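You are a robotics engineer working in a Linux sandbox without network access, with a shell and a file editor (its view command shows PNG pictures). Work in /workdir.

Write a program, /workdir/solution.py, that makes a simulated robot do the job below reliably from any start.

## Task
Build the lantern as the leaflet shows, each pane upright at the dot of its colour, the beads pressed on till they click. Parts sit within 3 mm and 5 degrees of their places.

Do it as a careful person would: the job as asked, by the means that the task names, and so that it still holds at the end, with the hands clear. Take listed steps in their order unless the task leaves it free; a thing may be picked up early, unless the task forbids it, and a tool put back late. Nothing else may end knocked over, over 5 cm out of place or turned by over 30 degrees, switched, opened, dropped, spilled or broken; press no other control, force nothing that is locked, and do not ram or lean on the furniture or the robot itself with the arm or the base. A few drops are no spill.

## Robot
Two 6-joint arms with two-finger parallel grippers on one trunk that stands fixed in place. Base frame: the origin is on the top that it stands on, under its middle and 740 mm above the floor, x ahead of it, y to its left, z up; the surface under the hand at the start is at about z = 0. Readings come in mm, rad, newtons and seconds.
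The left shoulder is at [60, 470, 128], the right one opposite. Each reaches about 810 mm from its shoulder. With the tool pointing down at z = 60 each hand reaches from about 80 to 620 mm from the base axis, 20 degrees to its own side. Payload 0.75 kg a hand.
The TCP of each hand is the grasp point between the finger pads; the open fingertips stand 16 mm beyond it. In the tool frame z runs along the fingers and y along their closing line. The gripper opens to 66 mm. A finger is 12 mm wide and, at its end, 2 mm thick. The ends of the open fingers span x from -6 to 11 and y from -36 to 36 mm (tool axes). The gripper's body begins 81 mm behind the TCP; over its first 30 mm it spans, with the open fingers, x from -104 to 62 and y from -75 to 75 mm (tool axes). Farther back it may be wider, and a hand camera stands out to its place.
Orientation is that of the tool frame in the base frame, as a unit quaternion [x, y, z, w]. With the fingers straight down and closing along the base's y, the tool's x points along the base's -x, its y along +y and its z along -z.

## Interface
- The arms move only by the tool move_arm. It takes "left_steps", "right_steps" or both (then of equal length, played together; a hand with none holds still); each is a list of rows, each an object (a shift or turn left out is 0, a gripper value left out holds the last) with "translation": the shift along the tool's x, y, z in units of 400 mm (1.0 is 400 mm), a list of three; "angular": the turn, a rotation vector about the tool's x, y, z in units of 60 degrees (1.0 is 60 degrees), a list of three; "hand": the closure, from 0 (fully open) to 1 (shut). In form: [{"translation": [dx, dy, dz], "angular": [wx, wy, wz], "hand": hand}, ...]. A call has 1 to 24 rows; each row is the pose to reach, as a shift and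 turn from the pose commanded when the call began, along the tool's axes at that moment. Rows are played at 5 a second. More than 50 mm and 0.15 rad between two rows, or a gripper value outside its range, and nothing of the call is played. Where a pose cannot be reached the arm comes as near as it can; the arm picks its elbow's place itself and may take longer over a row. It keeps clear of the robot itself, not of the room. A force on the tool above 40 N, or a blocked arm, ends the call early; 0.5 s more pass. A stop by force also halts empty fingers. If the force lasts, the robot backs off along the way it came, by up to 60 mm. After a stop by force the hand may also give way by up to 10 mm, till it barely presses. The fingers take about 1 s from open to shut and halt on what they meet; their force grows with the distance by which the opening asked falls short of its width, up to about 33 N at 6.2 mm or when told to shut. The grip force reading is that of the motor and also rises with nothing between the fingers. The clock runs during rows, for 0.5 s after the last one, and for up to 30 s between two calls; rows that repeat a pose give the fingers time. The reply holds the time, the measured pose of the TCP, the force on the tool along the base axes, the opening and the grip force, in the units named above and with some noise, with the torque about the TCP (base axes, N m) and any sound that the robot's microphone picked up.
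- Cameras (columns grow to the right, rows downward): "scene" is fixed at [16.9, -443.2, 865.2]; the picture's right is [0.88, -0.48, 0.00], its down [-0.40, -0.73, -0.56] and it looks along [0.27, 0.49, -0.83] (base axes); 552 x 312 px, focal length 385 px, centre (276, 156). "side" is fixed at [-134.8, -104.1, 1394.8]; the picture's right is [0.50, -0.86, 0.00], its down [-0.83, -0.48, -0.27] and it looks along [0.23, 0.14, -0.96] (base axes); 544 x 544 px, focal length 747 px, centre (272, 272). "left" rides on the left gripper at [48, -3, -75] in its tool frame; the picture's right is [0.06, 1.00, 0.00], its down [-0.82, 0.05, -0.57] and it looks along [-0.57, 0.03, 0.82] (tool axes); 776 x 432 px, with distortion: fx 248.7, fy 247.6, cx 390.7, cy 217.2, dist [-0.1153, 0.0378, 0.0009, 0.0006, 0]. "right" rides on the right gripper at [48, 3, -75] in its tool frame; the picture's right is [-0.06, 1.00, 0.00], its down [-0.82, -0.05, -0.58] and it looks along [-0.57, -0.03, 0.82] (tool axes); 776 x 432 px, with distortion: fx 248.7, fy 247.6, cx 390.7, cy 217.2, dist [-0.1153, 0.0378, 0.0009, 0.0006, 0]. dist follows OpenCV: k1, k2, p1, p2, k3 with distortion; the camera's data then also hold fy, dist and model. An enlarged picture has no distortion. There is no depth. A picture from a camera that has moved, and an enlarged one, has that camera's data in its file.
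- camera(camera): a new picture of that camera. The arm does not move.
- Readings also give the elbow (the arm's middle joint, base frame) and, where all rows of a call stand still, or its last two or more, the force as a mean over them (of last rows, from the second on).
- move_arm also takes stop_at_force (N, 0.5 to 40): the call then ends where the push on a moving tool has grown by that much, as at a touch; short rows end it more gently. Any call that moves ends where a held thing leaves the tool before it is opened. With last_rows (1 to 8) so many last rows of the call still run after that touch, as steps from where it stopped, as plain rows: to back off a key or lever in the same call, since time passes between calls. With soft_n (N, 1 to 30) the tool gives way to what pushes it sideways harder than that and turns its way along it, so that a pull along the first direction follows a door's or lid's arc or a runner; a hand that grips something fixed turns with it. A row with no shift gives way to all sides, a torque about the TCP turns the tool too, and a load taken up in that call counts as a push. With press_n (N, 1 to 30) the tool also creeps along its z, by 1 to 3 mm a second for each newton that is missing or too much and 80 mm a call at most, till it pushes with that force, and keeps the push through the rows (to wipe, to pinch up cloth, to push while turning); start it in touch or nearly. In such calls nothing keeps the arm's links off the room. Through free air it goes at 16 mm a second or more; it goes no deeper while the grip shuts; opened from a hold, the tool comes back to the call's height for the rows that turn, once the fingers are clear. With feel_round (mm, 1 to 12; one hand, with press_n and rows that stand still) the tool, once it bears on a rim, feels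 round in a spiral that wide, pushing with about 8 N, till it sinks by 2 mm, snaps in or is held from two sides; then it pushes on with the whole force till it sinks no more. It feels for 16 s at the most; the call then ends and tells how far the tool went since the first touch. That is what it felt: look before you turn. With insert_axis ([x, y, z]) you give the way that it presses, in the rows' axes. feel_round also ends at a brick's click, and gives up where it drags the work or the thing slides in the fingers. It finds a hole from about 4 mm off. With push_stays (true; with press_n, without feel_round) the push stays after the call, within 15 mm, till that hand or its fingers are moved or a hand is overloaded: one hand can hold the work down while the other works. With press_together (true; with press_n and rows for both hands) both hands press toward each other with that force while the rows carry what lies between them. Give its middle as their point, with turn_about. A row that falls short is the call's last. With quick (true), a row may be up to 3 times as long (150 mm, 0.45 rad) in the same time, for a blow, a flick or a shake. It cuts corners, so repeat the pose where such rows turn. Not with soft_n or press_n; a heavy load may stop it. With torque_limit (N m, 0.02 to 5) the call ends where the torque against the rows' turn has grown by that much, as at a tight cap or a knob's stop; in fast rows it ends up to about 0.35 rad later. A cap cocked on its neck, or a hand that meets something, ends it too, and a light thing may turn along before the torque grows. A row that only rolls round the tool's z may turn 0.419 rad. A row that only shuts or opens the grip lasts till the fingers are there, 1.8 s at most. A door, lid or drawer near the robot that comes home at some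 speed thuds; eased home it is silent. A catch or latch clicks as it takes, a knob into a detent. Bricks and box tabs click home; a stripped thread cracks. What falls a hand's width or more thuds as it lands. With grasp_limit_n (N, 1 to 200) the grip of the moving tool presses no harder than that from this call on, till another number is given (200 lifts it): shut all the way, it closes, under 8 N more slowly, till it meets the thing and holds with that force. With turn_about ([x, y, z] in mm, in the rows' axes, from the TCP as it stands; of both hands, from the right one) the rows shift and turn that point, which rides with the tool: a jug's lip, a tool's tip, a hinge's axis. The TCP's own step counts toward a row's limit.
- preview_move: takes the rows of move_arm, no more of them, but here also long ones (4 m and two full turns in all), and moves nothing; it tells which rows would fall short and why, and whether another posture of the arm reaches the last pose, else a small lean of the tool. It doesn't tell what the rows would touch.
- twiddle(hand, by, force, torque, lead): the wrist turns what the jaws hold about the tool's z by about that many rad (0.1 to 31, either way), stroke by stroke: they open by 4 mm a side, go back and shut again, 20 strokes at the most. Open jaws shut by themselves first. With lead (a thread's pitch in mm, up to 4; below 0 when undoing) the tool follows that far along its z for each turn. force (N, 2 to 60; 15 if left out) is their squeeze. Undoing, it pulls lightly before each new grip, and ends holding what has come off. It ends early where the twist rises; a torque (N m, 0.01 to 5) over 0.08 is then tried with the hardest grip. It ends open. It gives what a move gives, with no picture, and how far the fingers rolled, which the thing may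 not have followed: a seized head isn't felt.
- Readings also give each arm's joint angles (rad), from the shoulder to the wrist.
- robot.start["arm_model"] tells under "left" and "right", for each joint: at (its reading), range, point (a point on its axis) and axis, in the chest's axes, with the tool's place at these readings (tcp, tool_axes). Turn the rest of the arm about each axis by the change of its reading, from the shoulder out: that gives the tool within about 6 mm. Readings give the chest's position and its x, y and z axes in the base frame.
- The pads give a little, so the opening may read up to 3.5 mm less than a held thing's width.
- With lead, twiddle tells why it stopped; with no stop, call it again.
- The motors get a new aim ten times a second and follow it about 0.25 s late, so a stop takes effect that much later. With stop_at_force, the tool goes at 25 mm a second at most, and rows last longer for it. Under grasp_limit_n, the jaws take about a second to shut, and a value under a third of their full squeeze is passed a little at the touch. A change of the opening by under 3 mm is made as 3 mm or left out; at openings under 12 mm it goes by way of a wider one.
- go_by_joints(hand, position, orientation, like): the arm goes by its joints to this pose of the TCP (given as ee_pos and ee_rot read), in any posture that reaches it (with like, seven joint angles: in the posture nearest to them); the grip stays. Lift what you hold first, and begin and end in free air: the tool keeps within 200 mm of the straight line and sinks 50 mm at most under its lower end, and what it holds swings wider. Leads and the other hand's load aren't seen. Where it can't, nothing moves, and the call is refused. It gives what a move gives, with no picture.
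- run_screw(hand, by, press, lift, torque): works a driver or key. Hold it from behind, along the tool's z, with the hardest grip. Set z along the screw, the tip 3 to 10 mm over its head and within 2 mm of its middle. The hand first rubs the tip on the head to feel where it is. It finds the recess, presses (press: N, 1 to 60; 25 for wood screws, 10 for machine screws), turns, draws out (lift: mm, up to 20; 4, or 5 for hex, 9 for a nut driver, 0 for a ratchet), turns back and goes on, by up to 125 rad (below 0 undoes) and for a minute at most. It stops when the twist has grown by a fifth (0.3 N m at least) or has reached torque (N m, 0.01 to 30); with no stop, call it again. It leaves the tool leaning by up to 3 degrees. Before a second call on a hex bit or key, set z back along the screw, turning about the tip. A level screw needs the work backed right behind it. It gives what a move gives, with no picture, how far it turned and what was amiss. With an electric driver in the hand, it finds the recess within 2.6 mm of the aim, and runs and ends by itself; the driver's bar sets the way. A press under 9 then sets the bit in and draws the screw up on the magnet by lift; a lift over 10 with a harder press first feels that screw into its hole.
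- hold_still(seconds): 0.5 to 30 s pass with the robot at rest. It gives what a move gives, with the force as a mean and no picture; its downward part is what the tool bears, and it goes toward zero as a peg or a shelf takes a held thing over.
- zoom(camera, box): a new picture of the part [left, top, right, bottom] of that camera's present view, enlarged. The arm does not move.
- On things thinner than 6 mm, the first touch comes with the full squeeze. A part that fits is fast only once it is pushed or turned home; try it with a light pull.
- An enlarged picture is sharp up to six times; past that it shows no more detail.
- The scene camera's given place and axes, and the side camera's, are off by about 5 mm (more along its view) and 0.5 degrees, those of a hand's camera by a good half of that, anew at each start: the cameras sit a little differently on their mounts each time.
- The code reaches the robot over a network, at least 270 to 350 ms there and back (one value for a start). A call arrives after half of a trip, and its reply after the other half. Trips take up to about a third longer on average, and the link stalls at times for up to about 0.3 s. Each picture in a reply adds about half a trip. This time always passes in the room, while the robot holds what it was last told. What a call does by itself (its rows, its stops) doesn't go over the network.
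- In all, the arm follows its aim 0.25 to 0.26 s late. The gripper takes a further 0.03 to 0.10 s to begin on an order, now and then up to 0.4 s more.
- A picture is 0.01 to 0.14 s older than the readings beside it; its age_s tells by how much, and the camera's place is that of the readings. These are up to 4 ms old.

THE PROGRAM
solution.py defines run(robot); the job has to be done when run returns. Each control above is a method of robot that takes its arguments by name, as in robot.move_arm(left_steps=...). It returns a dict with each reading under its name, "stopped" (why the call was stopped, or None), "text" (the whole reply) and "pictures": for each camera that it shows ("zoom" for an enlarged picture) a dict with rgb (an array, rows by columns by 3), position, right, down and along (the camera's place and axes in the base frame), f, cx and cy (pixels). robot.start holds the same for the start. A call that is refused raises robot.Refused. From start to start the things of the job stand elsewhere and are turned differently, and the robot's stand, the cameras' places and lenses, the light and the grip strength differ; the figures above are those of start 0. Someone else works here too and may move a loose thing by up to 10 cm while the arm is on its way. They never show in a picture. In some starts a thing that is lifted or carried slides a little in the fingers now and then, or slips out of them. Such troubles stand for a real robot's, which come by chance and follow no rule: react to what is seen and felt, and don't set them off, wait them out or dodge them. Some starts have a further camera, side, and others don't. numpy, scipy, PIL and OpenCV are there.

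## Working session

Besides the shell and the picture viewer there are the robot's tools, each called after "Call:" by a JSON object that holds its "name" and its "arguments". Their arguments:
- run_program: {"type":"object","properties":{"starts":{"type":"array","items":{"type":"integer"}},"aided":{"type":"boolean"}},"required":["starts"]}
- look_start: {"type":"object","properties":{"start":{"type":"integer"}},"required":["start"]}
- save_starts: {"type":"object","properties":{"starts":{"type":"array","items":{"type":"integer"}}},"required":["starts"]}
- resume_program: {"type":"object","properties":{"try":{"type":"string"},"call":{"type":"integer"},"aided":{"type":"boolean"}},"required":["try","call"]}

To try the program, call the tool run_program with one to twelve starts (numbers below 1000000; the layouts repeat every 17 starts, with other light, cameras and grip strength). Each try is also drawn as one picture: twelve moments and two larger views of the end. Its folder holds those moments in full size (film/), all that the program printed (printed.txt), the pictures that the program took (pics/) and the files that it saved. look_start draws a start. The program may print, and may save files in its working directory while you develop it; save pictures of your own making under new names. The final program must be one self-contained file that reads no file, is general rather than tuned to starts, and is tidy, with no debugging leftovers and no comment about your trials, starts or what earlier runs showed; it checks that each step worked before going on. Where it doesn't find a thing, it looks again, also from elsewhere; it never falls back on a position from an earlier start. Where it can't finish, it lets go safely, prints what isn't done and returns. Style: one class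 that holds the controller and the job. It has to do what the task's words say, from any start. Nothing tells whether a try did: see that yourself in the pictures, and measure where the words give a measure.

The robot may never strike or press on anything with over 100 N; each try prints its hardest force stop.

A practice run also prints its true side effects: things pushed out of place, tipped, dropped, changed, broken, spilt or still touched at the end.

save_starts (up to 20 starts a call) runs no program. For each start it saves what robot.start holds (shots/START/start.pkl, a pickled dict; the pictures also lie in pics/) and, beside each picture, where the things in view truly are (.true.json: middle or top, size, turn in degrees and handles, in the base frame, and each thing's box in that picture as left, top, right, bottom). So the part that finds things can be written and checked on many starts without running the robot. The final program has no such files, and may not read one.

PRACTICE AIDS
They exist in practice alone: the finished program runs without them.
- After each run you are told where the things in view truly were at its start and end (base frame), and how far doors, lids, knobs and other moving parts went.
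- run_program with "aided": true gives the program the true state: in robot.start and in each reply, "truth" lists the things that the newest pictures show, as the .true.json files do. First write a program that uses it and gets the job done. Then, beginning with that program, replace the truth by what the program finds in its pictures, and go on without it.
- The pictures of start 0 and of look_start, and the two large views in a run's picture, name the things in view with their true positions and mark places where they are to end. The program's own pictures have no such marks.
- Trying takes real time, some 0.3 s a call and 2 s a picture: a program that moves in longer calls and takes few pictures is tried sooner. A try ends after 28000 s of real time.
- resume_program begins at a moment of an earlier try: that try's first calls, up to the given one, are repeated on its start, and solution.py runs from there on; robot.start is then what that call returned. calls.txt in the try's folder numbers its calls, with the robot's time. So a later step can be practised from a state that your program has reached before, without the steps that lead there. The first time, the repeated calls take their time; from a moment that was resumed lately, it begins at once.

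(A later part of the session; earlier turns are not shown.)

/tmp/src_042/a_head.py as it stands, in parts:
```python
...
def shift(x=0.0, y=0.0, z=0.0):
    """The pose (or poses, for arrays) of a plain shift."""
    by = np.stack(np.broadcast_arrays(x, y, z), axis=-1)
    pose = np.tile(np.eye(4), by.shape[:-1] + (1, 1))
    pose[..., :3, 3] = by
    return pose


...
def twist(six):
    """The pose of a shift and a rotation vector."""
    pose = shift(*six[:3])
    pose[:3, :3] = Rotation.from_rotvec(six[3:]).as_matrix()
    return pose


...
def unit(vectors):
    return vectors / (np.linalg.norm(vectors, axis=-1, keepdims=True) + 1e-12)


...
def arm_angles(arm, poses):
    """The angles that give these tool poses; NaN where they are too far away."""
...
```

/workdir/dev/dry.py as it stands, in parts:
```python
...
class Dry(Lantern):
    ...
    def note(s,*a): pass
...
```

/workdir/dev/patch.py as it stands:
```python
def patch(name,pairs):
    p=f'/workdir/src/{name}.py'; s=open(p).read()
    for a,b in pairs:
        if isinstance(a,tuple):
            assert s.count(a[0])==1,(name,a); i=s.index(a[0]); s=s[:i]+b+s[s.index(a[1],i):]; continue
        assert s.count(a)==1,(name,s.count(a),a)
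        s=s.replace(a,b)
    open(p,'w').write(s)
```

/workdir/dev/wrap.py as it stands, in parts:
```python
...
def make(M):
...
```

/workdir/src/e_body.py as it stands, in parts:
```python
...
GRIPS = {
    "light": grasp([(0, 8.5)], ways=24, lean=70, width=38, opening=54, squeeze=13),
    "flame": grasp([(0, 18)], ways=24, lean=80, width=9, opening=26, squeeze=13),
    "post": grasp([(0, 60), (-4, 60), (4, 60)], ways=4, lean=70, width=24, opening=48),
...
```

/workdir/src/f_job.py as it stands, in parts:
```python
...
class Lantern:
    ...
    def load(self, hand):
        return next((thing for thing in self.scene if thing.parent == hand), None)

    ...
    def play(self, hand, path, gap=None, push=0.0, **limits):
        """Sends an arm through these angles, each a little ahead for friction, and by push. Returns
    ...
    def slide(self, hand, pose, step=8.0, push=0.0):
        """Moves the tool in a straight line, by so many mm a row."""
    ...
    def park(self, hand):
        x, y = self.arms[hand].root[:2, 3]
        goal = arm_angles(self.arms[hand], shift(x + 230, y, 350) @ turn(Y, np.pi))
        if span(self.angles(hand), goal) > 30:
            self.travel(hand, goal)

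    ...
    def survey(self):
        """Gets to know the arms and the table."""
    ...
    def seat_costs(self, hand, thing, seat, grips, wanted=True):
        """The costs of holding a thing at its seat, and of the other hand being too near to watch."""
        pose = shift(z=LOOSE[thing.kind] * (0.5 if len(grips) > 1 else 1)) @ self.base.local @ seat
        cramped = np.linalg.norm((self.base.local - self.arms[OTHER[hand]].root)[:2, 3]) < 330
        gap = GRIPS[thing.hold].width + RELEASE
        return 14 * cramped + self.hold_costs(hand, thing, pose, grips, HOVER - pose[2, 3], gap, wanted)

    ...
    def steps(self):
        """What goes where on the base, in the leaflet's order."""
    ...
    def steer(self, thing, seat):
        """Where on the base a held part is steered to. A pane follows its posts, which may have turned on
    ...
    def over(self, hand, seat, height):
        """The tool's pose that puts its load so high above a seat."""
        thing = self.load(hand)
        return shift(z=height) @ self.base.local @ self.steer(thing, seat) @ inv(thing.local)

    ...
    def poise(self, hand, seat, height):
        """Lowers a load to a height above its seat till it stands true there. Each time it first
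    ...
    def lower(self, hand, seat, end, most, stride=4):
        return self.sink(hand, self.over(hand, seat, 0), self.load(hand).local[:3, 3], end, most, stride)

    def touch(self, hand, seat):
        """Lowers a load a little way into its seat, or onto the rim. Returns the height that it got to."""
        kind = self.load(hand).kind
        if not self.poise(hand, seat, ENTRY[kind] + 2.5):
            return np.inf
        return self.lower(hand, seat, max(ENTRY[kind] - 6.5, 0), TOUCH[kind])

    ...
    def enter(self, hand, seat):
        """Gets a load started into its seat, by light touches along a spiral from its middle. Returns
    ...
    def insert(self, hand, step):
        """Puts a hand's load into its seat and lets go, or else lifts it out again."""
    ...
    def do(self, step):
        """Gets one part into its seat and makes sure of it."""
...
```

```bash
cd /workdir && for d in runs/03[89]_start* runs/042_start*; do echo -n "${d#runs/}:"; grep -m1 "close_on" $d/log.txt | awk '{printf " %s/%s z%s   ", $5,$7,$10}' | cut -d'|' -f1 | tr '\n' ' '; done | fold -w 200; echo; grep -h "left the tool" runs/0[34]*/log.txt | wc -l; grep -l "left the tool" runs/0[34]*/log.txt; head -12 runs/039_start76/log.txt | tail -1; grep -n "close_on\|RAISE\|NOTE" runs/039_start76/log.txt | cut -c1-200 | head
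```

```text
038_start52: 35.6/29.2 z19.5 038_start53: 35.3/32.5 z25.0 038_start54: 35.6/31.0 z23.0 038_start55: 35.5/32.4 z21.3 038_start56: 35.7/32.5 z22.0 038_start58: 35.5/34.1 z22.4 038_start60: 35.6/33.1 z20
.5 038_start61: 35.6/32.8 z22.4 038_start63: 35.6/30.2 z22.6 038_start64: 5.5/33.0 z25.3 038_start66: 35.6/29.6 z21.7 038_start67: 35.4/33.6 z22.3 039_start52: 35.6/29.1 z20.6 039_start54: 35.6/30.5 z
19.6 039_start56: 35.8/33.3 z20.3 039_start60: 35.6/32.8 z19.1 039_start64: 4.8/32.9 z25.0 039_start68: 35.5/33.2 z21.3 039_start72: 35.6/27.0 z20.2 039_start74: 35.7/33.0 z20.2 039_start76: 33.8/33.2
 z20.1 039_start78: 35.7/33.3 z21.1 039_start82: 35.1/32.4 z19.4 039_start84: 35.7/32.9 z20.0 042_start54: 35.3/31.2 z21.6 042_start64: 4.4/33.4 z24.9 042_start68: 35.8/33.1 z20.5 042_start76: 33.8/32
.7 z20.3 042_start86: 35.5/32.9 z20.5 042_start87: 35.5/32.6 z20.4 042_start89: 35.5/33.4 z20.6 042_start90: 35.8/33.3 z20.0 042_start92: 35.6/31.5 z20.5 042_start94: 35.7/29.6 z21.3 042_start95: 35.5
/33.3 z20.6 042_start96: 35.7/32.0 z20.3 
3
runs/032_start23/log.txt
runs/038_start54/log.txt
runs/047_start76/log.txt
[62 132s] take_stock True
16:[69 161s] close_on gap 33.8 force 33.2 (0.7 0.0 20.1|155.6 -90.2 0.0)
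18:[70 163s] RAISE in advance RuntimeError('the light has left the fingers')
20:[74 173s]   NOTE move_arm None ['heard: thud']
35:[96 222s] RAISE in close_on RuntimeError('the fingers missed the light')
51:[122 284s] RAISE in close_on RuntimeError('the fingers missed the light')
67:[147 338s] RAISE in close_on RuntimeError('the fingers missed the light')
83:[174 402s] RAISE in close_on RuntimeError('the fingers missed the light')
99:[199 463s] RAISE in close_on RuntimeError('the fingers missed the light')
115:[224 517s] RAISE in close_on RuntimeError('the fingers missed the light')
```

```bash
cd /workdir && sed -i 's/grasp(\[(0, 8.5)\], ways=24, lean=70, width=38, opening=54, squeeze=13)/grasp([(0, 6)], ways=24, lean=70, width=38, opening=54, squeeze=20)/; s/opening=26, squeeze=13)/opening=26, squeeze=20)/' src/e_body.py && grep -n "squeeze=" src/e_body.py && cat > solution.py <<'EOF'
import sys; sys.path[:0]=['/workdir/src','/workdir/dev']
import f_job as M, wrap as Wr
def run(robot):
    L=Wr.make(M)(robot); L.survey(); L.do(L.steps()[0])
    for h in M.HANDS: L.park(h)
EOF
```

```text
96:def grasp(places, ways, lean, width, opening, squeeze=200):
104:    "light": grasp([(0, 6)], ways=24, lean=70, width=38, opening=54, squeeze=20),
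105:    "flame": grasp([(0, 18)], ways=24, lean=80, width=9, opening=26, squeeze=20),
```

Call:
{"name": "run_program", "arguments": {"starts": [76,68,54,78,82,52,64,86]}}

```text
start 76: the program ran to its end; ended at 244 s after 108 calls; force stops 0; side effects: none; picture: runs/048_start76/film.png
truly, at the start (base frame, mm): lantern base middle [251.0, 19.0, 62.0], turned -88.0 degrees; battery tea light middle [332.0, 171.0, 18.0], turned -59.0 degrees; grooved post middle [436.0, 58.0, 45.0], turned 178.0 degrees; grooved post middle [427.0, 149.0, 45.0], turned 122.0 degrees; grooved post middle [211.0, 319.0, 45.0], turned 41.0 degrees; grooved post middle [379.0, 31.0, 45.0], turned 104.0 degrees; lantern pane middle [417.0, -154.0, 51.0], turned -33.0 degrees; lantern pane middle [361.0, -240.0, 51.0], turned -33.0 degrees; lantern pane middle [443.0, -114.0, 51.0], turned -33.0 degrees; lantern pane middle [388.0, -198.0, 51.0], turned -33.0 degrees; lantern roof middle [319.0, 338.0, 21.0], turned -82.0 degrees; cap bead middle [122.0, -25.0, 9.0], turned -57.0 degrees; cap bead middle [136.0, -123.0, 9.0], turned -90.0 degrees; cap bead middle [280.0, -80.0, 9.0], turned -115.0 degrees; cap bead middle [175.0, -133.0, 9.0], turned -77.0 degrees; slotted block middle [402.0, -176.0, 11.0], turned -123.0 degrees
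truly, at the end (base frame, mm): lantern base middle [251.0, 20.0, 62.0], turned -88.0 degrees; battery tea light middle [251.0, 20.0, 38.0], turned -115.0 degrees; grooved post middle [436.0, 58.0, 45.0], turned 178.0 degrees; grooved post middle [427.0, 149.0, 45.0], turned 122.0 degrees; grooved post middle [211.0, 319.0, 45.0], turned 41.0 degrees; grooved post middle [379.0, 31.0, 45.0], turned 104.0 degrees; lantern pane middle [417.0, -154.0, 51.0], turned -33.0 degrees; lantern pane middle [361.0, -240.0, 51.0], turned -33.0 degrees; lantern pane middle [443.0, -114.0, 51.0], turned -33.0 degrees; lantern pane middle [388.0, -198.0, 51.0], turned -33.0 degrees; lantern roof middle [319.0, 338.0, 21.0], turned -82.0 degrees; cap bead middle [122.0, -25.0, 9.0], turned -57.0 degrees; cap bead middle [136.0, -123.0, 9.0], turned -90.0 degrees; cap bead middle [280.0, -80.0, 9.0], turned -115.0 degrees; cap bead middle [175.0, -133.0, 9.0], turned -77.0 degrees

start 68: the program ran to its end; ended at 293 s after 129 calls; force stops 0; side effects: none; picture: runs/048_start68/film.png
truly, at the start (base frame, mm): lantern base middle [320.0, 52.0, 62.0], turned 156.0 degrees; battery tea light middle [261.0, 356.0, 18.0], turned 102.0 degrees; grooved post middle [165.0, 96.0, 45.0], turned -75.0 degrees; grooved post middle [85.0, 229.0, 45.0], turned 174.0 degrees; grooved post middle [268.0, 280.0, 45.0], turned 59.0 degrees; grooved post middle [344.0, 208.0, 45.0], turned -125.0 degrees; lantern pane middle [238.0, -161.0, 51.0], turned -5.0 degrees; lantern pane middle [228.0, -263.0, 51.0], turned -5.0 degrees; lantern pane middle [242.0, -114.0, 51.0], turned -5.0 degrees; lantern pane middle [233.0, -214.0, 51.0], turned -5.0 degrees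; lantern roof middle [357.0, 515.0, 21.0], turned 36.0 degrees; cap bead middle [140.0, 6.0, 9.0], turned -158.0 degrees; cap bead middle [86.0, -159.0, 9.0], turned -105.0 degrees; cap bead middle [124.0, -33.0, 9.0], turned -102.0 degrees; cap bead middle [193.0, -39.0, 9.0], turned -4.0 degrees; leaflet middle [564.0, 3.0, 133.0], turned -85.0 degrees
truly, at the end (base frame, mm): lantern base middle [319.0, 52.0, 62.0], turned 156.0 degrees; battery tea light middle [319.0, 53.0, 38.0], turned -70.0 degrees; grooved post middle [165.0, 96.0, 45.0], turned -75.0 degrees; grooved post middle [85.0, 229.0, 45.0], turned 174.0 degrees; grooved post middle [268.0, 280.0, 45.0], turned 59.0 degrees; grooved post middle [344.0, 208.0, 45.0], turned -125.0 degrees; lantern pane middle [238.0, -161.0, 51.0], turned -5.0 degrees; lantern pane middle [228.0, -263.0, 51.0], turned -5.0 degrees; lantern pane middle [242.0, -114.0, 51.0], turned -5.0 degrees; lantern pane middle [233.0, -214.0, 51.0], turned -5.0 degrees; lantern roof middle [357.0, 515.0, 21.0], turned 36.0 degrees; cap bead middle [140.0, 6.0, 9.0], turned -158.0 degrees; cap bead middle [86.0, -159.0, 9.0], turned -105.0 degrees; cap bead middle [124.0, -33.0, 9.0], turned -102.0 degrees; cap bead middle [193.0, -39.0, 9.0], turned -4.0 degrees; glue stick lid middle [600.0, 610.0, 76.0], turned -40.0 degrees

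start 54: the program ran to its end; ended at 277 s after 120 calls; force stops 0; side effects: none; picture: runs/048_start54/film.png
truly, at the start (base frame, mm): lantern base middle [187.0, 47.0, 62.0], turned -23.0 degrees; battery tea light middle [464.0, -26.0, 18.0], turned 8.0 degrees; grooved post middle [354.0, 102.0, 45.0], turned 95.0 degrees; grooved post middle [390.0, 9.0, 45.0], turned 165.0 degrees; grooved post middle [229.0, 211.0, 45.0], turned 80.0 degrees; grooved post middle [300.0, 112.0, 45.0], turned 71.0 degrees; lantern pane middle [303.0, -229.0, 51.0], turned 23.0 degrees; lantern pane middle [343.0, -324.0, 51.0], turned 23.0 degrees; lantern pane middle [284.0, -186.0, 51.0], turned 23.0 degrees; lantern pane middle [323.0, -278.0, 51.0], turned 23.0 degrees; lantern roof middle [308.0, 387.0, 21.0], turned 109.0 degrees; cap bead middle [154.0, -111.0, 9.0], turned 81.0 degrees; cap bead middle [154.0, -73.0, 9.0], turned 61.0 degrees; cap bead middle [300.0, -65.0, 9.0], turned -166.0 degrees; cap bead middle [227.0, -90.0, 9.0], turned 134.0 degrees; slotted block middle [313.0, -254.0, 11.0], turned -67.0 degrees
truly, at the end (base frame, mm): lantern base middle [186.0, 47.0, 62.0], turned -23.0 degrees; battery tea light middle [187.0, 47.0, 38.0], turned -43.0 degrees; grooved post middle [354.0, 102.0, 45.0], turned 95.0 degrees; grooved post middle [390.0, 9.0, 45.0], turned 165.0 degrees; grooved post middle [229.0, 211.0, 45.0], turned 80.0 degrees; grooved post middle [300.0, 112.0, 45.0], turned 71.0 degrees; lantern pane middle [303.0, -229.0, 51.0], turned 23.0 degrees; lantern pane middle [343.0, -324.0, 51.0], turned 23.0 degrees; lantern pane middle [284.0, -186.0, 51.0], turned 23.0 degrees; lantern pane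 middle [323.0, -278.0, 51.0], turned 23.0 degrees; lantern roof middle [308.0, 387.0, 21.0], turned 109.0 degrees; cap bead middle [154.0, -111.0, 9.0], turned 81.0 degrees; cap bead middle [154.0, -73.0, 9.0], turned 61.0 degrees; cap bead middle [300.0, -65.0, 9.0], turned -166.0 degrees; cap bead middle [227.0, -90.0, 9.0], turned 134.0 degrees; slotted block middle [313.0, -254.0, 11.0], turned -67.0 degrees

start 78: the program ran to its end; ended at 273 s after 123 calls; force stops 0; side effects: none; picture: runs/048_start78/film.png
truly, at the start (base frame, mm): lantern base middle [225.0, 78.0, 62.0], turned -10.0 degrees; battery tea light middle [82.0, -152.0, 18.0], turned 58.0 degrees; grooved post middle [162.0, -75.0, 45.0], turned -135.0 degrees; grooved post middle [97.0, -23.0, 45.0], turned -27.0 degrees; grooved post middle [-30.0, -164.0, 45.0], turned 31.0 degrees; grooved post middle [-33.0, 104.0, 45.0], turned 80.0 degrees; lantern pane middle [34.0, 209.0, 51.0], turned -169.0 degrees; lantern pane middle [14.0, 310.0, 51.0], turned -169.0 degrees; lantern pane middle [43.0, 162.0, 51.0], turned -169.0 degrees; lantern pane middle [23.0, 260.0, 51.0], turned -169.0 degrees; lantern roof middle [134.0, -270.0, 21.0], turned 2.0 degrees; cap bead middle [276.0, 218.0, 9.0], turned 145.0 degrees; cap bead middle [386.0, 148.0, 9.0], turned 12.0 degrees; cap bead middle [94.0, 69.0, 9.0], turned -146.0 degrees; cap bead middle [254.0, 291.0, 9.0], turned -57.0 degrees
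truly, at the end (base frame, mm): lantern base middle [225.0, 77.0, 62.0], turned -11.0 degrees; battery tea light middle [224.0, 77.0, 38.0], turned -73.0 degrees; grooved post middle [162.0, -75.0, 45.0], turned -135.0 degrees; grooved post middle [97.0, -23.0, 45.0], turned -27.0 degrees; grooved post middle [-30.0, -164.0, 45.0], turned 31.0 degrees; grooved post middle [-33.0, 104.0, 45.0], turned 80.0 degrees; lantern pane middle [34.0, 209.0, 51.0], turned -169.0 degrees; lantern pane middle [14.0, 310.0, 51.0], turned -169.0 degrees; lantern pane middle [43.0, 162.0, 51.0], turned -169.0 degrees; lantern pane middle [23.0, 260.0, 51.0], turned -169.0 degrees; lantern roof middle [134.0, -270.0, 21.0], turned 2.0 degrees; cap bead middle [276.0, 218.0, 9.0], turned 145.0 degrees; cap bead middle [386.0, 148.0, 9.0], turned 12.0 degrees; cap bead middle [94.0, 69.0, 9.0], turned -146.0 degrees; cap bead middle [254.0, 291.0, 9.0], turned -57.0 degrees

start 82: the program ran to its end; ended at 307 s after 140 calls; force stops 0; side effects: none; picture: runs/048_start82/film.png
truly, at the start (base frame, mm): lantern base middle [319.0, 63.0, 62.0], turned 40.0 degrees; battery tea light middle [141.0, 121.0, 18.0], turned 19.0 degrees; grooved post middle [285.0, -81.0, 45.0], turned -126.0 degrees; grooved post middle [46.0, 139.0, 45.0], turned 118.0 degrees; grooved post middle [221.0, 262.0, 45.0], turned -49.0 degrees; grooved post middle [110.0, 62.0, 45.0], turned 101.0 degrees; lantern pane middle [291.0, -244.0, 51.0], turned 14.0 degrees; lantern pane middle [316.0, -343.0, 51.0], turned 14.0 degrees; lantern pane middle [280.0, -198.0, 51.0], turned 14.0 degrees; lantern pane middle [304.0, -295.0, 51.0], turned 14.0 degrees; lantern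 roof middle [315.0, 308.0, 21.0], turned -176.0 degrees; cap bead middle [149.0, -23.0, 9.0], turned -20.0 degrees; cap bead middle [77.0, -181.0, 9.0], turned 5.0 degrees; cap bead middle [201.0, -100.0, 9.0], turned 178.0 degrees; cap bead middle [110.0, -58.0, 9.0], turned -108.0 degrees; slotted block middle [298.0, -269.0, 11.0], turned -76.0 degrees
truly, at the end (base frame, mm): lantern base middle [319.0, 63.0, 62.0], turned 40.0 degrees; battery tea light middle [318.0, 63.0, 38.0], turned 149.0 degrees; grooved post middle [285.0, -81.0, 45.0], turned -126.0 degrees; grooved post middle [46.0, 139.0, 45.0], turned 118.0 degrees; grooved post middle [221.0, 262.0, 45.0], turned -49.0 degrees; grooved post middle [110.0, 62.0, 45.0], turned 101.0 degrees; lantern pane middle [291.0, -244.0, 51.0], turned 14.0 degrees; lantern pane middle [316.0, -343.0, 51.0], turned 14.0 degrees; lantern pane middle [280.0, -198.0, 51.0], turned 14.0 degrees; lantern pane middle [304.0, -295.0, 51.0], turned 14.0 degrees; lantern roof middle [315.0, 308.0, 21.0], turned -176.0 degrees; cap bead middle [149.0, -23.0, 9.0], turned -20.0 degrees; cap bead middle [77.0, -181.0, 9.0], turned 5.0 degrees; cap bead middle [201.0, -100.0, 9.0], turned 178.0 degrees; cap bead middle [110.0, -58.0, 9.0], turned -108.0 degrees; slotted block middle [298.0, -269.0, 11.0], turned -76.0 degrees

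start 52: the program ran to its end; ended at 237 s after 110 calls; force stops 0; side effects: none; picture: runs/048_start52/film.png
truly, at the start (base frame, mm): lantern base middle [370.0, -48.0, 62.0], turned 165.0 degrees; battery tea light middle [104.0, 27.0, 18.0], turned 174.0 degrees; grooved post middle [157.0, -27.0, 45.0], turned 104.0 degrees; grooved post middle [331.0, 222.0, 45.0], turned 179.0 degrees; grooved post middle [99.0, 82.0, 45.0], turned 111.0 degrees; grooved post middle [225.0, 110.0, 45.0], turned -28.0 degrees; lantern pane middle [368.0, -238.0, 51.0], turned -23.0 degrees; lantern pane middle [328.0, -333.0, 51.0], turned -23.0 degrees; lantern pane middle [386.0, -194.0, 51.0], turned -23.0 degrees; lantern pane middle [347.0, -287.0, 51.0], turned -23.0 degrees; lantern roof middle [535.0, 275.0, 21.0], turned 175.0 degrees; cap bead middle [54.0, -143.0, 9.0], turned 136.0 degrees; cap bead middle [129.0, -117.0, 9.0], turned -74.0 degrees; cap bead middle [266.0, -127.0, 9.0], turned 50.0 degrees; cap bead middle [161.0, -252.0, 9.0], turned 68.0 degrees; slotted block middle [357.0, -262.0, 11.0], turned -113.0 degrees
truly, at the end (base frame, mm): lantern base middle [370.0, -48.0, 62.0], turned 165.0 degrees; battery tea light middle [370.0, -47.0, 38.0], turned -80.0 degrees; grooved post middle [157.0, -27.0, 45.0], turned 104.0 degrees; grooved post middle [331.0, 222.0, 45.0], turned 179.0 degrees; grooved post middle [99.0, 82.0, 45.0], turned 111.0 degrees; grooved post middle [225.0, 110.0, 45.0], turned -28.0 degrees; lantern pane middle [368.0, -238.0, 51.0], turned -23.0 degrees; lantern pane middle [328.0, -333.0, 51.0], turned -23.0 degrees; lantern pane middle [386.0, -194.0, 51.0], turned -23.0 degrees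; lantern pane middle [347.0, -287.0, 51.0], turned -23.0 degrees; lantern roof middle [535.0, 275.0, 21.0], turned 175.0 degrees; cap bead middle [54.0, -143.0, 9.0], turned 136.0 degrees; cap bead middle [129.0, -117.0, 9.0], turned -74.0 degrees; cap bead middle [266.0, -127.0, 9.0], turned 50.0 degrees; cap bead middle [161.0, -252.0, 9.0], turned 68.0 degrees; slotted block middle [357.0, -262.0, 11.0], turned -113.0 degrees

start 64: the program ran to its end; ended at 258 s after 112 calls; force stops 0; side effects: none; picture: runs/048_start64/film.png
truly, at the start (base frame, mm): lantern base middle [467.0, -24.0, 62.0], turned -2.0 degrees; battery tea light middle [339.0, 387.0, 18.0], turned -174.0 degrees; grooved post middle [214.0, 211.0, 45.0], turned -10.0 degrees; grooved post middle [312.0, 41.0, 45.0], turned -136.0 degrees; grooved post middle [389.0, 570.0, 45.0], turned -46.0 degrees; grooved post middle [511.0, 383.0, 45.0], turned -6.0 degrees; lantern pane middle [340.0, -138.0, 51.0], turned 2.0 degrees; lantern pane middle [343.0, -241.0, 51.0], turned 2.0 degrees; lantern pane middle [339.0, -91.0, 51.0], turned 2.0 degrees; lantern pane middle [341.0, -191.0, 51.0], turned 2.0 degrees; lantern roof middle [419.0, 234.0, 21.0], turned -91.0 degrees; cap bead middle [128.0, -62.0, 9.0], turned -28.0 degrees; cap bead middle [120.0, -13.0, 9.0], turned -11.0 degrees; cap bead middle [326.0, 124.0, 9.0], turned -81.0 degrees; cap bead middle [212.0, -20.0, 9.0], turned -34.0 degrees; slotted block middle [341.0, -164.0, 11.0], turned -88.0 degrees
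truly, at the end (base frame, mm): lantern base middle [468.0, -23.0, 62.0], turned -2.0 degrees; battery tea light middle [468.0, -24.0, 38.0], turned 167.0 degrees; grooved post middle [214.0, 211.0, 45.0], turned -10.0 degrees; grooved post middle [312.0, 41.0, 45.0], turned -136.0 degrees; grooved post middle [389.0, 570.0, 45.0], turned -46.0 degrees; grooved post middle [511.0, 383.0, 45.0], turned -6.0 degrees; lantern pane middle [340.0, -138.0, 51.0], turned 2.0 degrees; lantern pane middle [343.0, -241.0, 51.0], turned 2.0 degrees; lantern pane middle [339.0, -91.0, 51.0], turned 2.0 degrees; lantern pane middle [341.0, -191.0, 51.0], turned 2.0 degrees; lantern roof middle [419.0, 234.0, 21.0], turned -91.0 degrees; cap bead middle [128.0, -62.0, 9.0], turned -28.0 degrees; cap bead middle [120.0, -13.0, 9.0], turned -11.0 degrees; cap bead middle [326.0, 124.0, 9.0], turned -81.0 degrees; cap bead middle [212.0, -20.0, 9.0], turned -34.0 degrees

start 86: the program ran to its end; ended at 298 s after 145 calls; force stops 0; side effects: none; picture: runs/048_start86/film.png
truly, at the start (base frame, mm): lantern base middle [370.0, -48.0, 62.0], turned 165.0 degrees; battery tea light middle [104.0, 27.0, 18.0], turned 174.0 degrees; grooved post middle [157.0, -27.0, 45.0], turned 104.0 degrees; grooved post middle [331.0, 222.0, 45.0], turned 179.0 degrees; grooved post middle [99.0, 82.0, 45.0], turned 111.0 degrees; grooved post middle [225.0, 110.0, 45.0], turned -28.0 degrees; lantern pane middle [368.0, -238.0, 51.0], turned -23.0 degrees; lantern pane middle [328.0, -333.0, 51.0], turned -23.0 degrees; lantern pane middle [386.0, -194.0, 51.0], turned -23.0 degrees; lantern pane middle [347.0, -287.0, 51.0], turned -23.0 degrees; lantern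 roof middle [535.0, 275.0, 21.0], turned 175.0 degrees; cap bead middle [54.0, -143.0, 9.0], turned 136.0 degrees; cap bead middle [129.0, -117.0, 9.0], turned -74.0 degrees; cap bead middle [266.0, -127.0, 9.0], turned 50.0 degrees; slotted block middle [357.0, -262.0, 11.0], turned -113.0 degrees; leaflet middle [610.0, -70.0, 133.0], turned -84.0 degrees
truly, at the end (base frame, mm): lantern base middle [370.0, -48.0, 62.0], turned 165.0 degrees; battery tea light middle [370.0, -48.0, 38.0], turned -78.0 degrees; grooved post middle [157.0, -27.0, 45.0], turned 104.0 degrees; grooved post middle [331.0, 222.0, 45.0], turned 179.0 degrees; grooved post middle [99.0, 82.0, 45.0], turned 111.0 degrees; grooved post middle [225.0, 110.0, 45.0], turned -28.0 degrees; lantern pane middle [368.0, -238.0, 51.0], turned -23.0 degrees; lantern pane middle [328.0, -333.0, 51.0], turned -23.0 degrees; lantern pane middle [386.0, -194.0, 51.0], turned -23.0 degrees; lantern pane middle [347.0, -287.0, 51.0], turned -23.0 degrees; lantern roof middle [535.0, 275.0, 21.0], turned 175.0 degrees; cap bead middle [54.0, -143.0, 9.0], turned 136.0 degrees; cap bead middle [129.0, -117.0, 9.0], turned -74.0 degrees; cap bead middle [266.0, -127.0, 9.0], turned 50.0 degrees; cap bead middle [161.0, -252.0, 9.0], turned 68.0 degrees; slotted block middle [357.0, -262.0, 11.0], turned -113.0 degrees
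```

```bash
cd /workdir && for d in runs/048_*; do echo "== $d $(grep close_on $d/log.txt | awk '{printf "%s/%s ",$5,$7}') enterFalse $(grep -c 'enter False' $d/log.txt)"; grep -A1 tipped $d/log.txt | grep -v '^--' | cut -c1-110| sed 's/^\[[0-9 s]*\] *//' | paste - - ; grep "   check" $d/log.txt; done
```

```text
== runs/048_start52 36.0/18.6  enterFalse 0
tipped [-0.5  -0.87] (0.2 -0.0 1.3|0.6 -0.1 0.3) F 9 12 2	sink -2.5 0 (1.3 1.7 1.2|0.2 0.1 -0.1) F 5 6 9
[107 225s]    check [0.48 0.24 0.82] 0.3 False
== runs/048_start54 36.0/18.0 35.6/17.5  enterFalse 0
tipped [-0.87 -0.5 ] (-0.6 1.6 1.9|0.5 0.0 -0.2) F 5 17 1	sink -2.2 0 (1.1 2.5 1.7|0.4 0.4 -0.0) F 0 -1 5
[115 261s]    check [ 0.36 -0.32  0.22] 0.1 False
== runs/048_start64 5.7/19.3  enterFalse 1
tipped [-0.25  0.97] (-1.3 -1.5 5.3|-0.1 -0.3 -0.0) F -5 3 -1	sink 1.4 0 (-1.3 -4.2 5.0|-0.2 -0.4 -0.5) F -4 2 5
tipped [-0.25  0.97] (0.6 -3.3 9.9|-6.5 -1.8 -0.3) F -4 2 0	enter False
[110 245s]    check [-0.04 -0.05  0.65] 0.2 False
== runs/048_start68 35.8/19.0  enterFalse 1
tipped [ 0.86 -0.5 ] (-0.9 0.6 6.9|3.4 5.9 0.1) F -1 4 -5	enter False
tipped [ 0.86 -0.5 ] (1.2 -0.3 1.8|0.3 0.5 -0.1) F -6 10 0	sink -2.2 0 (-0.5 0.8 1.6|0.4 0.1 -0.1) F -4 7 8
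[125 278s]    check [0.49 0.21 0.07] 0.2 False
== runs/048_start76 35.9/19.4  enterFalse 0
tipped [-0.87  0.5 ] (-1.3 1.3 1.3|0.1 -0.1 -0.2) F -4 11 1	sink -2.5 0 (1.7 -0.0 1.1|0.1 -0.4 -0.1) F -1 3 7
[104 230s]    check [-0.44  0.14  0.34] 0.1 False
== runs/048_start78 35.7/19.2 36.0/18.6  enterFalse 0
tipped [0.87 0.5 ] (-0.3 0.3 1.4|-0.2 0.4 -0.0) F 3 -8 1	sink -2.5 0 (-2.0 -0.6 1.2|0.0 0.3 -0.1) F 0 -1 13
[120 262s]    check [0.12 0.47 1.12] 0.3 False
== runs/048_start82 36.3/18.5  enterFalse 0
tipped [-0.01  1.  ] (-0.9 -1.3 2.5|-0.3 0.3 0.3) F 6 -11 2	sink -1.5 0 (-1.2 -3.1 1.9|-0.1 0.5 0.3) F 4 -5 8
tipped [ 0.01 -1.  ] (-0.3 -1.6 1.8|0.1 0.4 -0.2) F -5 10 0	sink -2.2 0 (-0.4 0.3 1.7|-0.2 0.3 0.1) F -2 3 6
tipped [ 0.01 -1.  ] (-0.6 -2.4 1.4|0.2 0.2 0.0) F -5 8 2	sink -2.5 0 (-0.8 -0.9 1.3|-0.2 0.3 0.0) F 1 2 7
[136 291s]    check [-0.26  0.53 -0.16] 0.3 False
== runs/048_start86 36.0/18.8  enterFalse 0
tipped [0.5  0.86] (0.0 1.1 2.4|-0.2 -0.0 -0.1) F -10 -11 0	sink -1.6 0 (-0.8 -0.6 2.3|-0.3 -0.1 -0.2) F 5 8 10
tipped [0.5  0.86] (0.3 0.5 2.6|-0.2 -0.2 -0.3) F -9 -11 0	sink -1.4 0 (-0.6 -1.3 2.6|-0.0 -0.2 -0.1) F 2 4 7
tipped [0.5  0.86] (0.7 0.5 2.8|-0.0 -0.0 -0.1) F -2 -2 1	sink -1.2 0 (-0.1 -1.5 2.7|-0.3 -0.3 -0.0) F -1 0 7
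[142 286s]    check [-0.47  0.07  0.87] 0.1 False
```

```bash
cd /workdir && for s in 68 64 82 86; do echo "== $s"; sed -n '/lined/,$p' runs/048_start$s/log.txt | grep -v "poise\|CHECKPOINT" | cut -c1-135 | sed 's/measure True //'; done
```

```text
== 68
[86 200s] part (0.1 -0.0 -0.3|0.0 0.1 -0.0) base (0.0 0.7 0.0|0.0 0.0 0.0) wr [ 0.4 -0.4  0.3] S78  ba82/293 li78/188 []
[88 206s]    sink 4.8 0 (-0.6 0.8 7.0|0.0 -0.0 0.1) F 2 -2 5
[89 207s]    tipped [ 0.86 -0.5 ] (-0.9 0.6 6.9|3.4 5.9 0.1) F -1 4 -5
[89 207s] enter False
[91 214s] insert False
[98 229s] part (-0.2 -0.0 0.4|-0.1 0.2 -0.0) base (-0.1 -0.4 0.0|0.0 0.0 -0.0) wr [ 0.4 -0.4  0.1] S77  ba84/646 li77/269 
[102 238s] part (-0.3 -0.0 -0.1|0.0 -0.0 0.0) base (0.0 0.4 0.0|0.0 0.0 0.1) wr [0.4 0.  0.4] S78  ba69/295 li78/182 []
[108 254s]    sink 3.3 0 (-0.6 1.7 4.2|0.3 0.1 -0.1) F 0 0 6
[109 256s]    sink 0.3 0 (-0.5 1.5 4.0|0.2 0.2 -0.2) F 0 1 9
[112 262s]    tipped [ 0.86 -0.5 ] (1.2 -0.3 1.8|0.3 0.5 -0.1) F -6 10 0
[113 264s]    sink -2.2 0 (-0.5 0.8 1.6|0.4 0.1 -0.1) F -4 7 8
[116 265s] part (0.3 0.0 -0.0|-0.0 0.1 -0.0) base (0.0 0.2 0.0|0.0 0.0 -0.1) wr [ 0.3 -0.4 -0.2] S81  ba71/302 li81/188 []
[116 265s] enter True
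[117 268s]    sink -0.5 0 (0.3 0.4 1.5|0.4 0.1 0.0) F 1 -2 6
[119 271s]    sink 1.8 0 (0.1 0.4 1.8|0.2 0.1 -0.0) F 0 -1 5
[120 273s]    sink -2.0 0 (0.0 0.5 1.7|0.2 0.2 0.0) F 1 -3 10
[123 278s] insert True
[125 278s] part (0.5 0.1 0.1|-0.2 -0.1 0.0) base (0.3 -0.3 0.0|0.0 0.0 -0.1) wr  S89  ba83/334 li89/139 []
[125 278s]    check [0.49 0.21 0.07] 0.2 False
[125 278s] check True
== 64
[85 198s] part (0.2 -0.2 -0.1|0.1 0.1 0.2) base (0.4 0.1 0.0|0.0 0.0 -0.1) wr [ 0.2 -0.1 -0.4] S79  ba79/406 li79/139 []
[90 211s]    sink 3.1 0 (0.4 -1.5 6.7|-0.2 -0.1 0.0) F 0 0 6
[93 217s]    tipped [-0.25  0.97] (-1.3 -1.5 5.3|-0.1 -0.3 -0.0) F -5 3 -1
[94 219s]    sink 1.4 0 (-1.3 -4.2 5.0|-0.2 -0.4 -0.5) F -4 2 5
[98 222s] part (0.7 -0.3 0.7|0.3 1.2 0.3) base (-0.2 0.2 0.0|0.0 0.0 0.0) wr [-0.1 -0.   0.4] S83 0.25:57/1:83 ba78/291 li
[105 240s]    sink 6.0 0 (1.4 -3.0 9.5|-0.2 -0.2 -0.1) F -1 0 8
[106 241s]    tipped [-0.25  0.97] (0.6 -3.3 9.9|-6.5 -1.8 -0.3) F -4 2 0
[106 241s] enter False
[108 245s] insert True
[110 245s] part (0.0 0.0 0.6|0.2 -0.1 -0.0) base (0.9 0.5 0.0|0.0 0.0 -0.8) wr  S89  ba85/365 li89/145 []
[110 245s]    check [-0.04 -0.05  0.65] 0.2 False
[110 245s] check True
== 82
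[87 211s] part (0.1 -0.0 -0.2|-0.0 0.1 -0.0) base (-0.1 0.3 0.0|0.0 0.0 0.1) wr [ 0.4 -0.2  0.1] S62 0.25:62/1:63/5:62 ba8
[92 225s]    sink 3.8 0 (-0.3 -0.6 4.0|0.0 -0.2 -0.0) F 0 -2 4
[93 226s]    sink 0.0 0 (-0.4 -1.4 1.3|-0.4 0.2 0.0) F 3 -6 8
[94 228s]    sink -1.5 0 (-0.6 -1.3 1.2|-0.4 0.3 0.0) F 2 -1 7
[97 234s]    tipped [-0.01  1.  ] (-0.9 -1.3 2.5|-0.3 0.3 0.3) F 6 -11 2
[98 235s]    sink -1.5 0 (-1.2 -3.1 1.9|-0.1 0.5 0.3) F 4 -5 8
[101 236s] part (1.1 -0.1 -0.6|-0.8 -2.9 -0.1) base (0.1 0.0 0.0|0.0 0.0 0.0) wr [ 0.  -0.1 -0.2] S76 0.25:60/1:70/5:76 ba
[104 240s] part (0.0 -0.0 -0.1|-0.0 0.0 -0.0) base (-0.0 0.1 0.0|0.0 0.0 -0.0) wr [0.  0.  0.2] S65  ba82/266 li65/165 []
[109 253s]    sink 3.7 0 (-0.3 1.2 5.4|0.1 0.0 -0.1) F 2 -4 6
[110 255s]    sink 1.5 0 (-0.3 1.2 5.3|0.1 0.0 -0.1) F 1 0 10
[113 261s]    tipped [ 0.01 -1.  ] (-0.3 -1.6 1.8|0.1 0.4 -0.2) F -5 10 0
[114 263s]    sink -2.2 0 (-0.4 0.3 1.7|-0.2 0.3 0.1) F -2 3 6
[117 264s] part (-0.2 0.0 -0.0|-0.0 -0.0 0.0) base (0.1 0.2 0.0|0.0 0.0 0.0) wr [0.  0.3 0.1] S73  ba74/377 li73/158 []
[120 267s] part (0.2 0.0 0.0|0.0 0.0 -0.0) base (-0.0 0.1 0.0|0.0 0.0 0.0) wr [ 0.1 -0.1 -0.3] S66  ba75/395 li66/161 []
[122 273s]    sink 3.4 0 (-1.2 0.9 5.6|0.1 0.1 -0.0) F 1 1 7
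[125 279s]    tipped [ 0.01 -1.  ] (-0.6 -2.4 1.4|0.2 0.2 0.0) F -5 8 2
[126 281s]    sink -2.5 0 (-0.8 -0.9 1.3|-0.2 0.3 0.0) F 1 2 7
[129 282s] part (-0.1 -0.0 0.1|0.0 -0.0 0.0) base (0.0 0.0 0.0|0.0 0.0 -0.0) wr [ 0. -0. -0.] S68  ba73/356 li68/95 []
[129 282s] enter True
[131 286s]    sink -1.5 0 (-1.1 -1.1 1.3|-0.1 0.4 0.0) F -2 4 6
[134 291s] insert True
[136 291s] part (-0.1 0.5 -0.2|-0.1 -0.3 -0.0) base (0.2 0.1 0.0|0.0 0.0 0.0) wr  S89  ba85/321 li89/122 []
[136 291s]    check [-0.26  0.53 -0.16] 0.3 False
[136 291s] check True
== 86
[88 201s] part (0.2 -0.0 -0.0|0.0 0.1 0.0) base (-0.1 0.1 0.0|0.0 0.0 -0.0) wr [0.3 0.  0. ] S91  ba83/411 li91/226 []
[92 211s]    sink 4.8 0 (-1.1 -1.1 5.0|-0.0 -0.0 -0.1) F 2 2 3
[93 213s]    sink 1.2 0 (-0.2 -1.3 4.8|-0.1 -0.1 -0.2) F 0 0 7
[96 219s]    tipped [0.5  0.86] (0.0 1.1 2.4|-0.2 -0.0 -0.1) F -10 -11 0
[97 220s]    sink -1.6 0 (-0.8 -0.6 2.3|-0.3 -0.1 -0.2) F 5 8 10
[100 222s] part (-0.2 0.0 -0.0|-0.0 -0.2 -0.0) base (-0.0 0.1 0.0|0.0 0.0 -0.0) wr [0.1 0.2 0.4] S92  ba85/315 li92/226 []
[103 225s] part (0.2 0.0 0.1|0.0 0.1 0.0) base (-0.1 0.2 0.0|0.0 0.0 0.0) wr [-0.  -0.  -0.4] S94  ba86/317 li94/229 []
[107 235s]    sink 2.7 0 (0.3 -0.4 4.1|-0.0 -0.1 0.3) F 1 3 5
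[108 237s]    sink 0.1 0 (0.6 -0.6 3.8|-0.1 -0.0 0.1) F 0 2 6
[111 243s]    tipped [0.5  0.86] (0.3 0.5 2.6|-0.2 -0.2 -0.3) F -9 -11 0
[112 244s]    sink -1.4 0 (-0.6 -1.3 2.6|-0.0 -0.2 -0.1) F 2 4 7
[115 246s] part (-0.2 -0.0 -0.1|-0.0 -0.1 -0.0) base (-0.1 -0.2 0.0|0.0 0.0 -0.0) wr [-0.1 -0.1  0.2] S92  ba85/359 li92/2
[118 249s] part (0.2 -0.0 -0.0|0.0 0.2 0.0) base (-0.1 0.1 0.0|0.0 0.0 -0.0) wr [ 0.  -0.1 -0. ] S92  ba82/460 li92/228 []
[122 259s]    sink 4.3 0 (-0.0 -0.3 4.7|0.2 0.1 0.2) F 1 2 3
[123 261s]    sink 0.7 0 (-0.0 0.3 3.8|0.2 0.1 0.1) F 4 8 10
[126 266s]    tipped [0.5  0.86] (0.7 0.5 2.8|-0.0 -0.0 -0.1) F -2 -2 1
[127 268s]    sink -1.2 0 (-0.1 -1.5 2.7|-0.3 -0.3 -0.0) F -1 0 7
[130 269s] part (0.0 -0.0 0.1|-0.0 -0.1 0.0) base (0.2 0.1 0.0|0.0 0.0 -0.0) wr [-0.1 -0.2 -0.3] S74  ba86/321 li74/226 []
[130 269s] enter True
[131 272s]    sink -0.5 0 (-0.1 1.0 2.6|-0.1 -0.3 -0.0) F 4 6 8
[132 273s]    sink 1.1 5 (-0.1 1.0 2.6|-0.1 -0.3 -0.0) F 2 6 12
[133 275s]    sink 1.1 10 (-0.1 1.1 2.5|-0.0 -0.3 -0.0) F -6 -7 12
[134 276s]    sink 1.0 15 (-0.1 1.1 2.4|0.2 -0.0 0.1) F -4 -6 16
[136 279s]    sink 0.8 0 (0.8 -0.2 2.3|-0.0 -0.2 0.1) F 0 2 5
[137 280s]    sink -1.5 0 (0.8 -0.2 2.2|-0.1 -0.2 0.2) F -4 -5 5
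[140 286s] insert True
[142 286s] part (-0.5 0.0 0.9|-0.1 0.1 -0.0) base (0.2 -0.3 0.0|0.0 0.0 0.0) wr  S89  ba77/485 li89/129 []
[142 286s]    check [-0.47  0.07  0.87] 0.1 False
[142 286s] check True
```

```bash
cd /workdir && cat > /tmp/p3.py <<'EOF'
import sys; sys.path.insert(0,'/workdir/dev')
from patch import patch
patch('f_job',[
('TOUCH = {"light": 0, "post": 5, "pane": 5, "roof": 5, "bead": 10}','TOUCH = {"light": 5, "post": 5, "pane": 5, "roof": 5, "bead": 10}'),
('LOOSE = {"light": 2.7,','LOOSE = {"light": 3.4,'),
('''        self.play(hand, [arm_angles(arm, shift(z=height) @ pose)] * 2)
        return height
''','''        drive.goal = arm_angles(arm, shift(z=height) @ pose)
        self.play(hand, [drive.goal] * 2)
        self.note(hand, pose, "eased", foot)
        return height
'''),
(('    def touch(self, hand, seat):','    def enter(self, hand, seat):'),
'''    def touch(self, hand, seat):
        """Lowers a load a little way into its seat, or onto the rim. Returns the height that it got to."""
        kind = self.load(hand).kind
        if not self.poise(hand, seat, ENTRY[kind] + 2.5):
            return np.inf
        return self.lower(hand, seat, 2.5 if kind == "light" else ENTRY[kind] - 6.5, TOUCH[kind])

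    def tip_in(self, hand, seat):
        """Sets the light on its ring tipped, with its low edge well inside, draws that edge against the
        ring and rights the light there. Returns the height that it got to."""
        thing = self.load(hand)
        axis, grips = unit(thing.local[Y, :3] * (1, 1, 0)), inv(thing.local)[None]
        tip = min((twist(np.r_[0, 0, 0, angle * DEG * axis]) for angle in (7, -7)),
                  key=lambda tip: self.seat_costs(hand, thing, seat @ tip, grips)[0, 0])
        downhill, tip = unit(tip[:2, Z]), tip @ inv(self.steer(thing, np.eye(4)))
        height, against = self.touch(hand, seat @ shift(*-1.5 * downhill) @ tip), seat @ shift(*2 * downhill)
        if height < 7 and all(self.slide(hand, self.over(hand, pose, 1), 2) for pose in (against @ tip, against)):
            self.note(hand, seat, f"tipped {downhill}")
            return self.lower(hand, against, -1, 0)
        return max(height, 7)

'''),
('''entry - {"light": 2.25, "bead": 4.6}''','''entry - {"light": 1.6, "bead": 4.6}'''),
('''or lean > 6 * DEG):''','''or lean > 4 * DEG):'''),
])
EOF
python3 /tmp/p3.py; python3 - <<'EOF'
import re,glob
import numpy as np
for kind in ('light','post','pane','roof','bead'):
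    v=[]
    for f in glob.glob('/workdir/runs/0[34][289]_start*/log.txt'):
        for m in re.finditer(r'check \[(.*?)\] (\S+) \w+\n[^\n]*check True\n[^\n]*fit_'+kind,open(f).read()): v.append([*map(float,m[1].split()),float(m[2])])
    v=np.array(v); print(kind,len(v),'z',np.percentile(v[:,2],[0,50,95,100]).round(1),'xy',np.percentile(np.hypot(v[:,0],v[:,1]),[50,95,100]).round(1),'lean',np.percentile(v[:,3],[50,95,100]))
EOF
```

```text
light 48 z [-0.2  0.8  1.2  1.3] xy [0.5 0.8 1.3] lean [0.2 0.4 0.5]
post 156 z [-1.3 -0.2  0.1  0.3] xy [0.3 0.5 0.7] lean [0.1   0.225 0.4  ]
pane 153 z [-0.9 -0.2  0.3  0.7] xy [0.4 1.  1.5] lean [0.2 1.  2.5]
roof 38 z [-0.6 -0.2  0.3  0.5] xy [0.5 0.8 0.9] lean [0.2 0.3 0.4]
bead 148 z [-0.6 -0.1  0.2  1.1] xy [0.4 0.8 1. ] lean [0.4 0.6 0.8]
```

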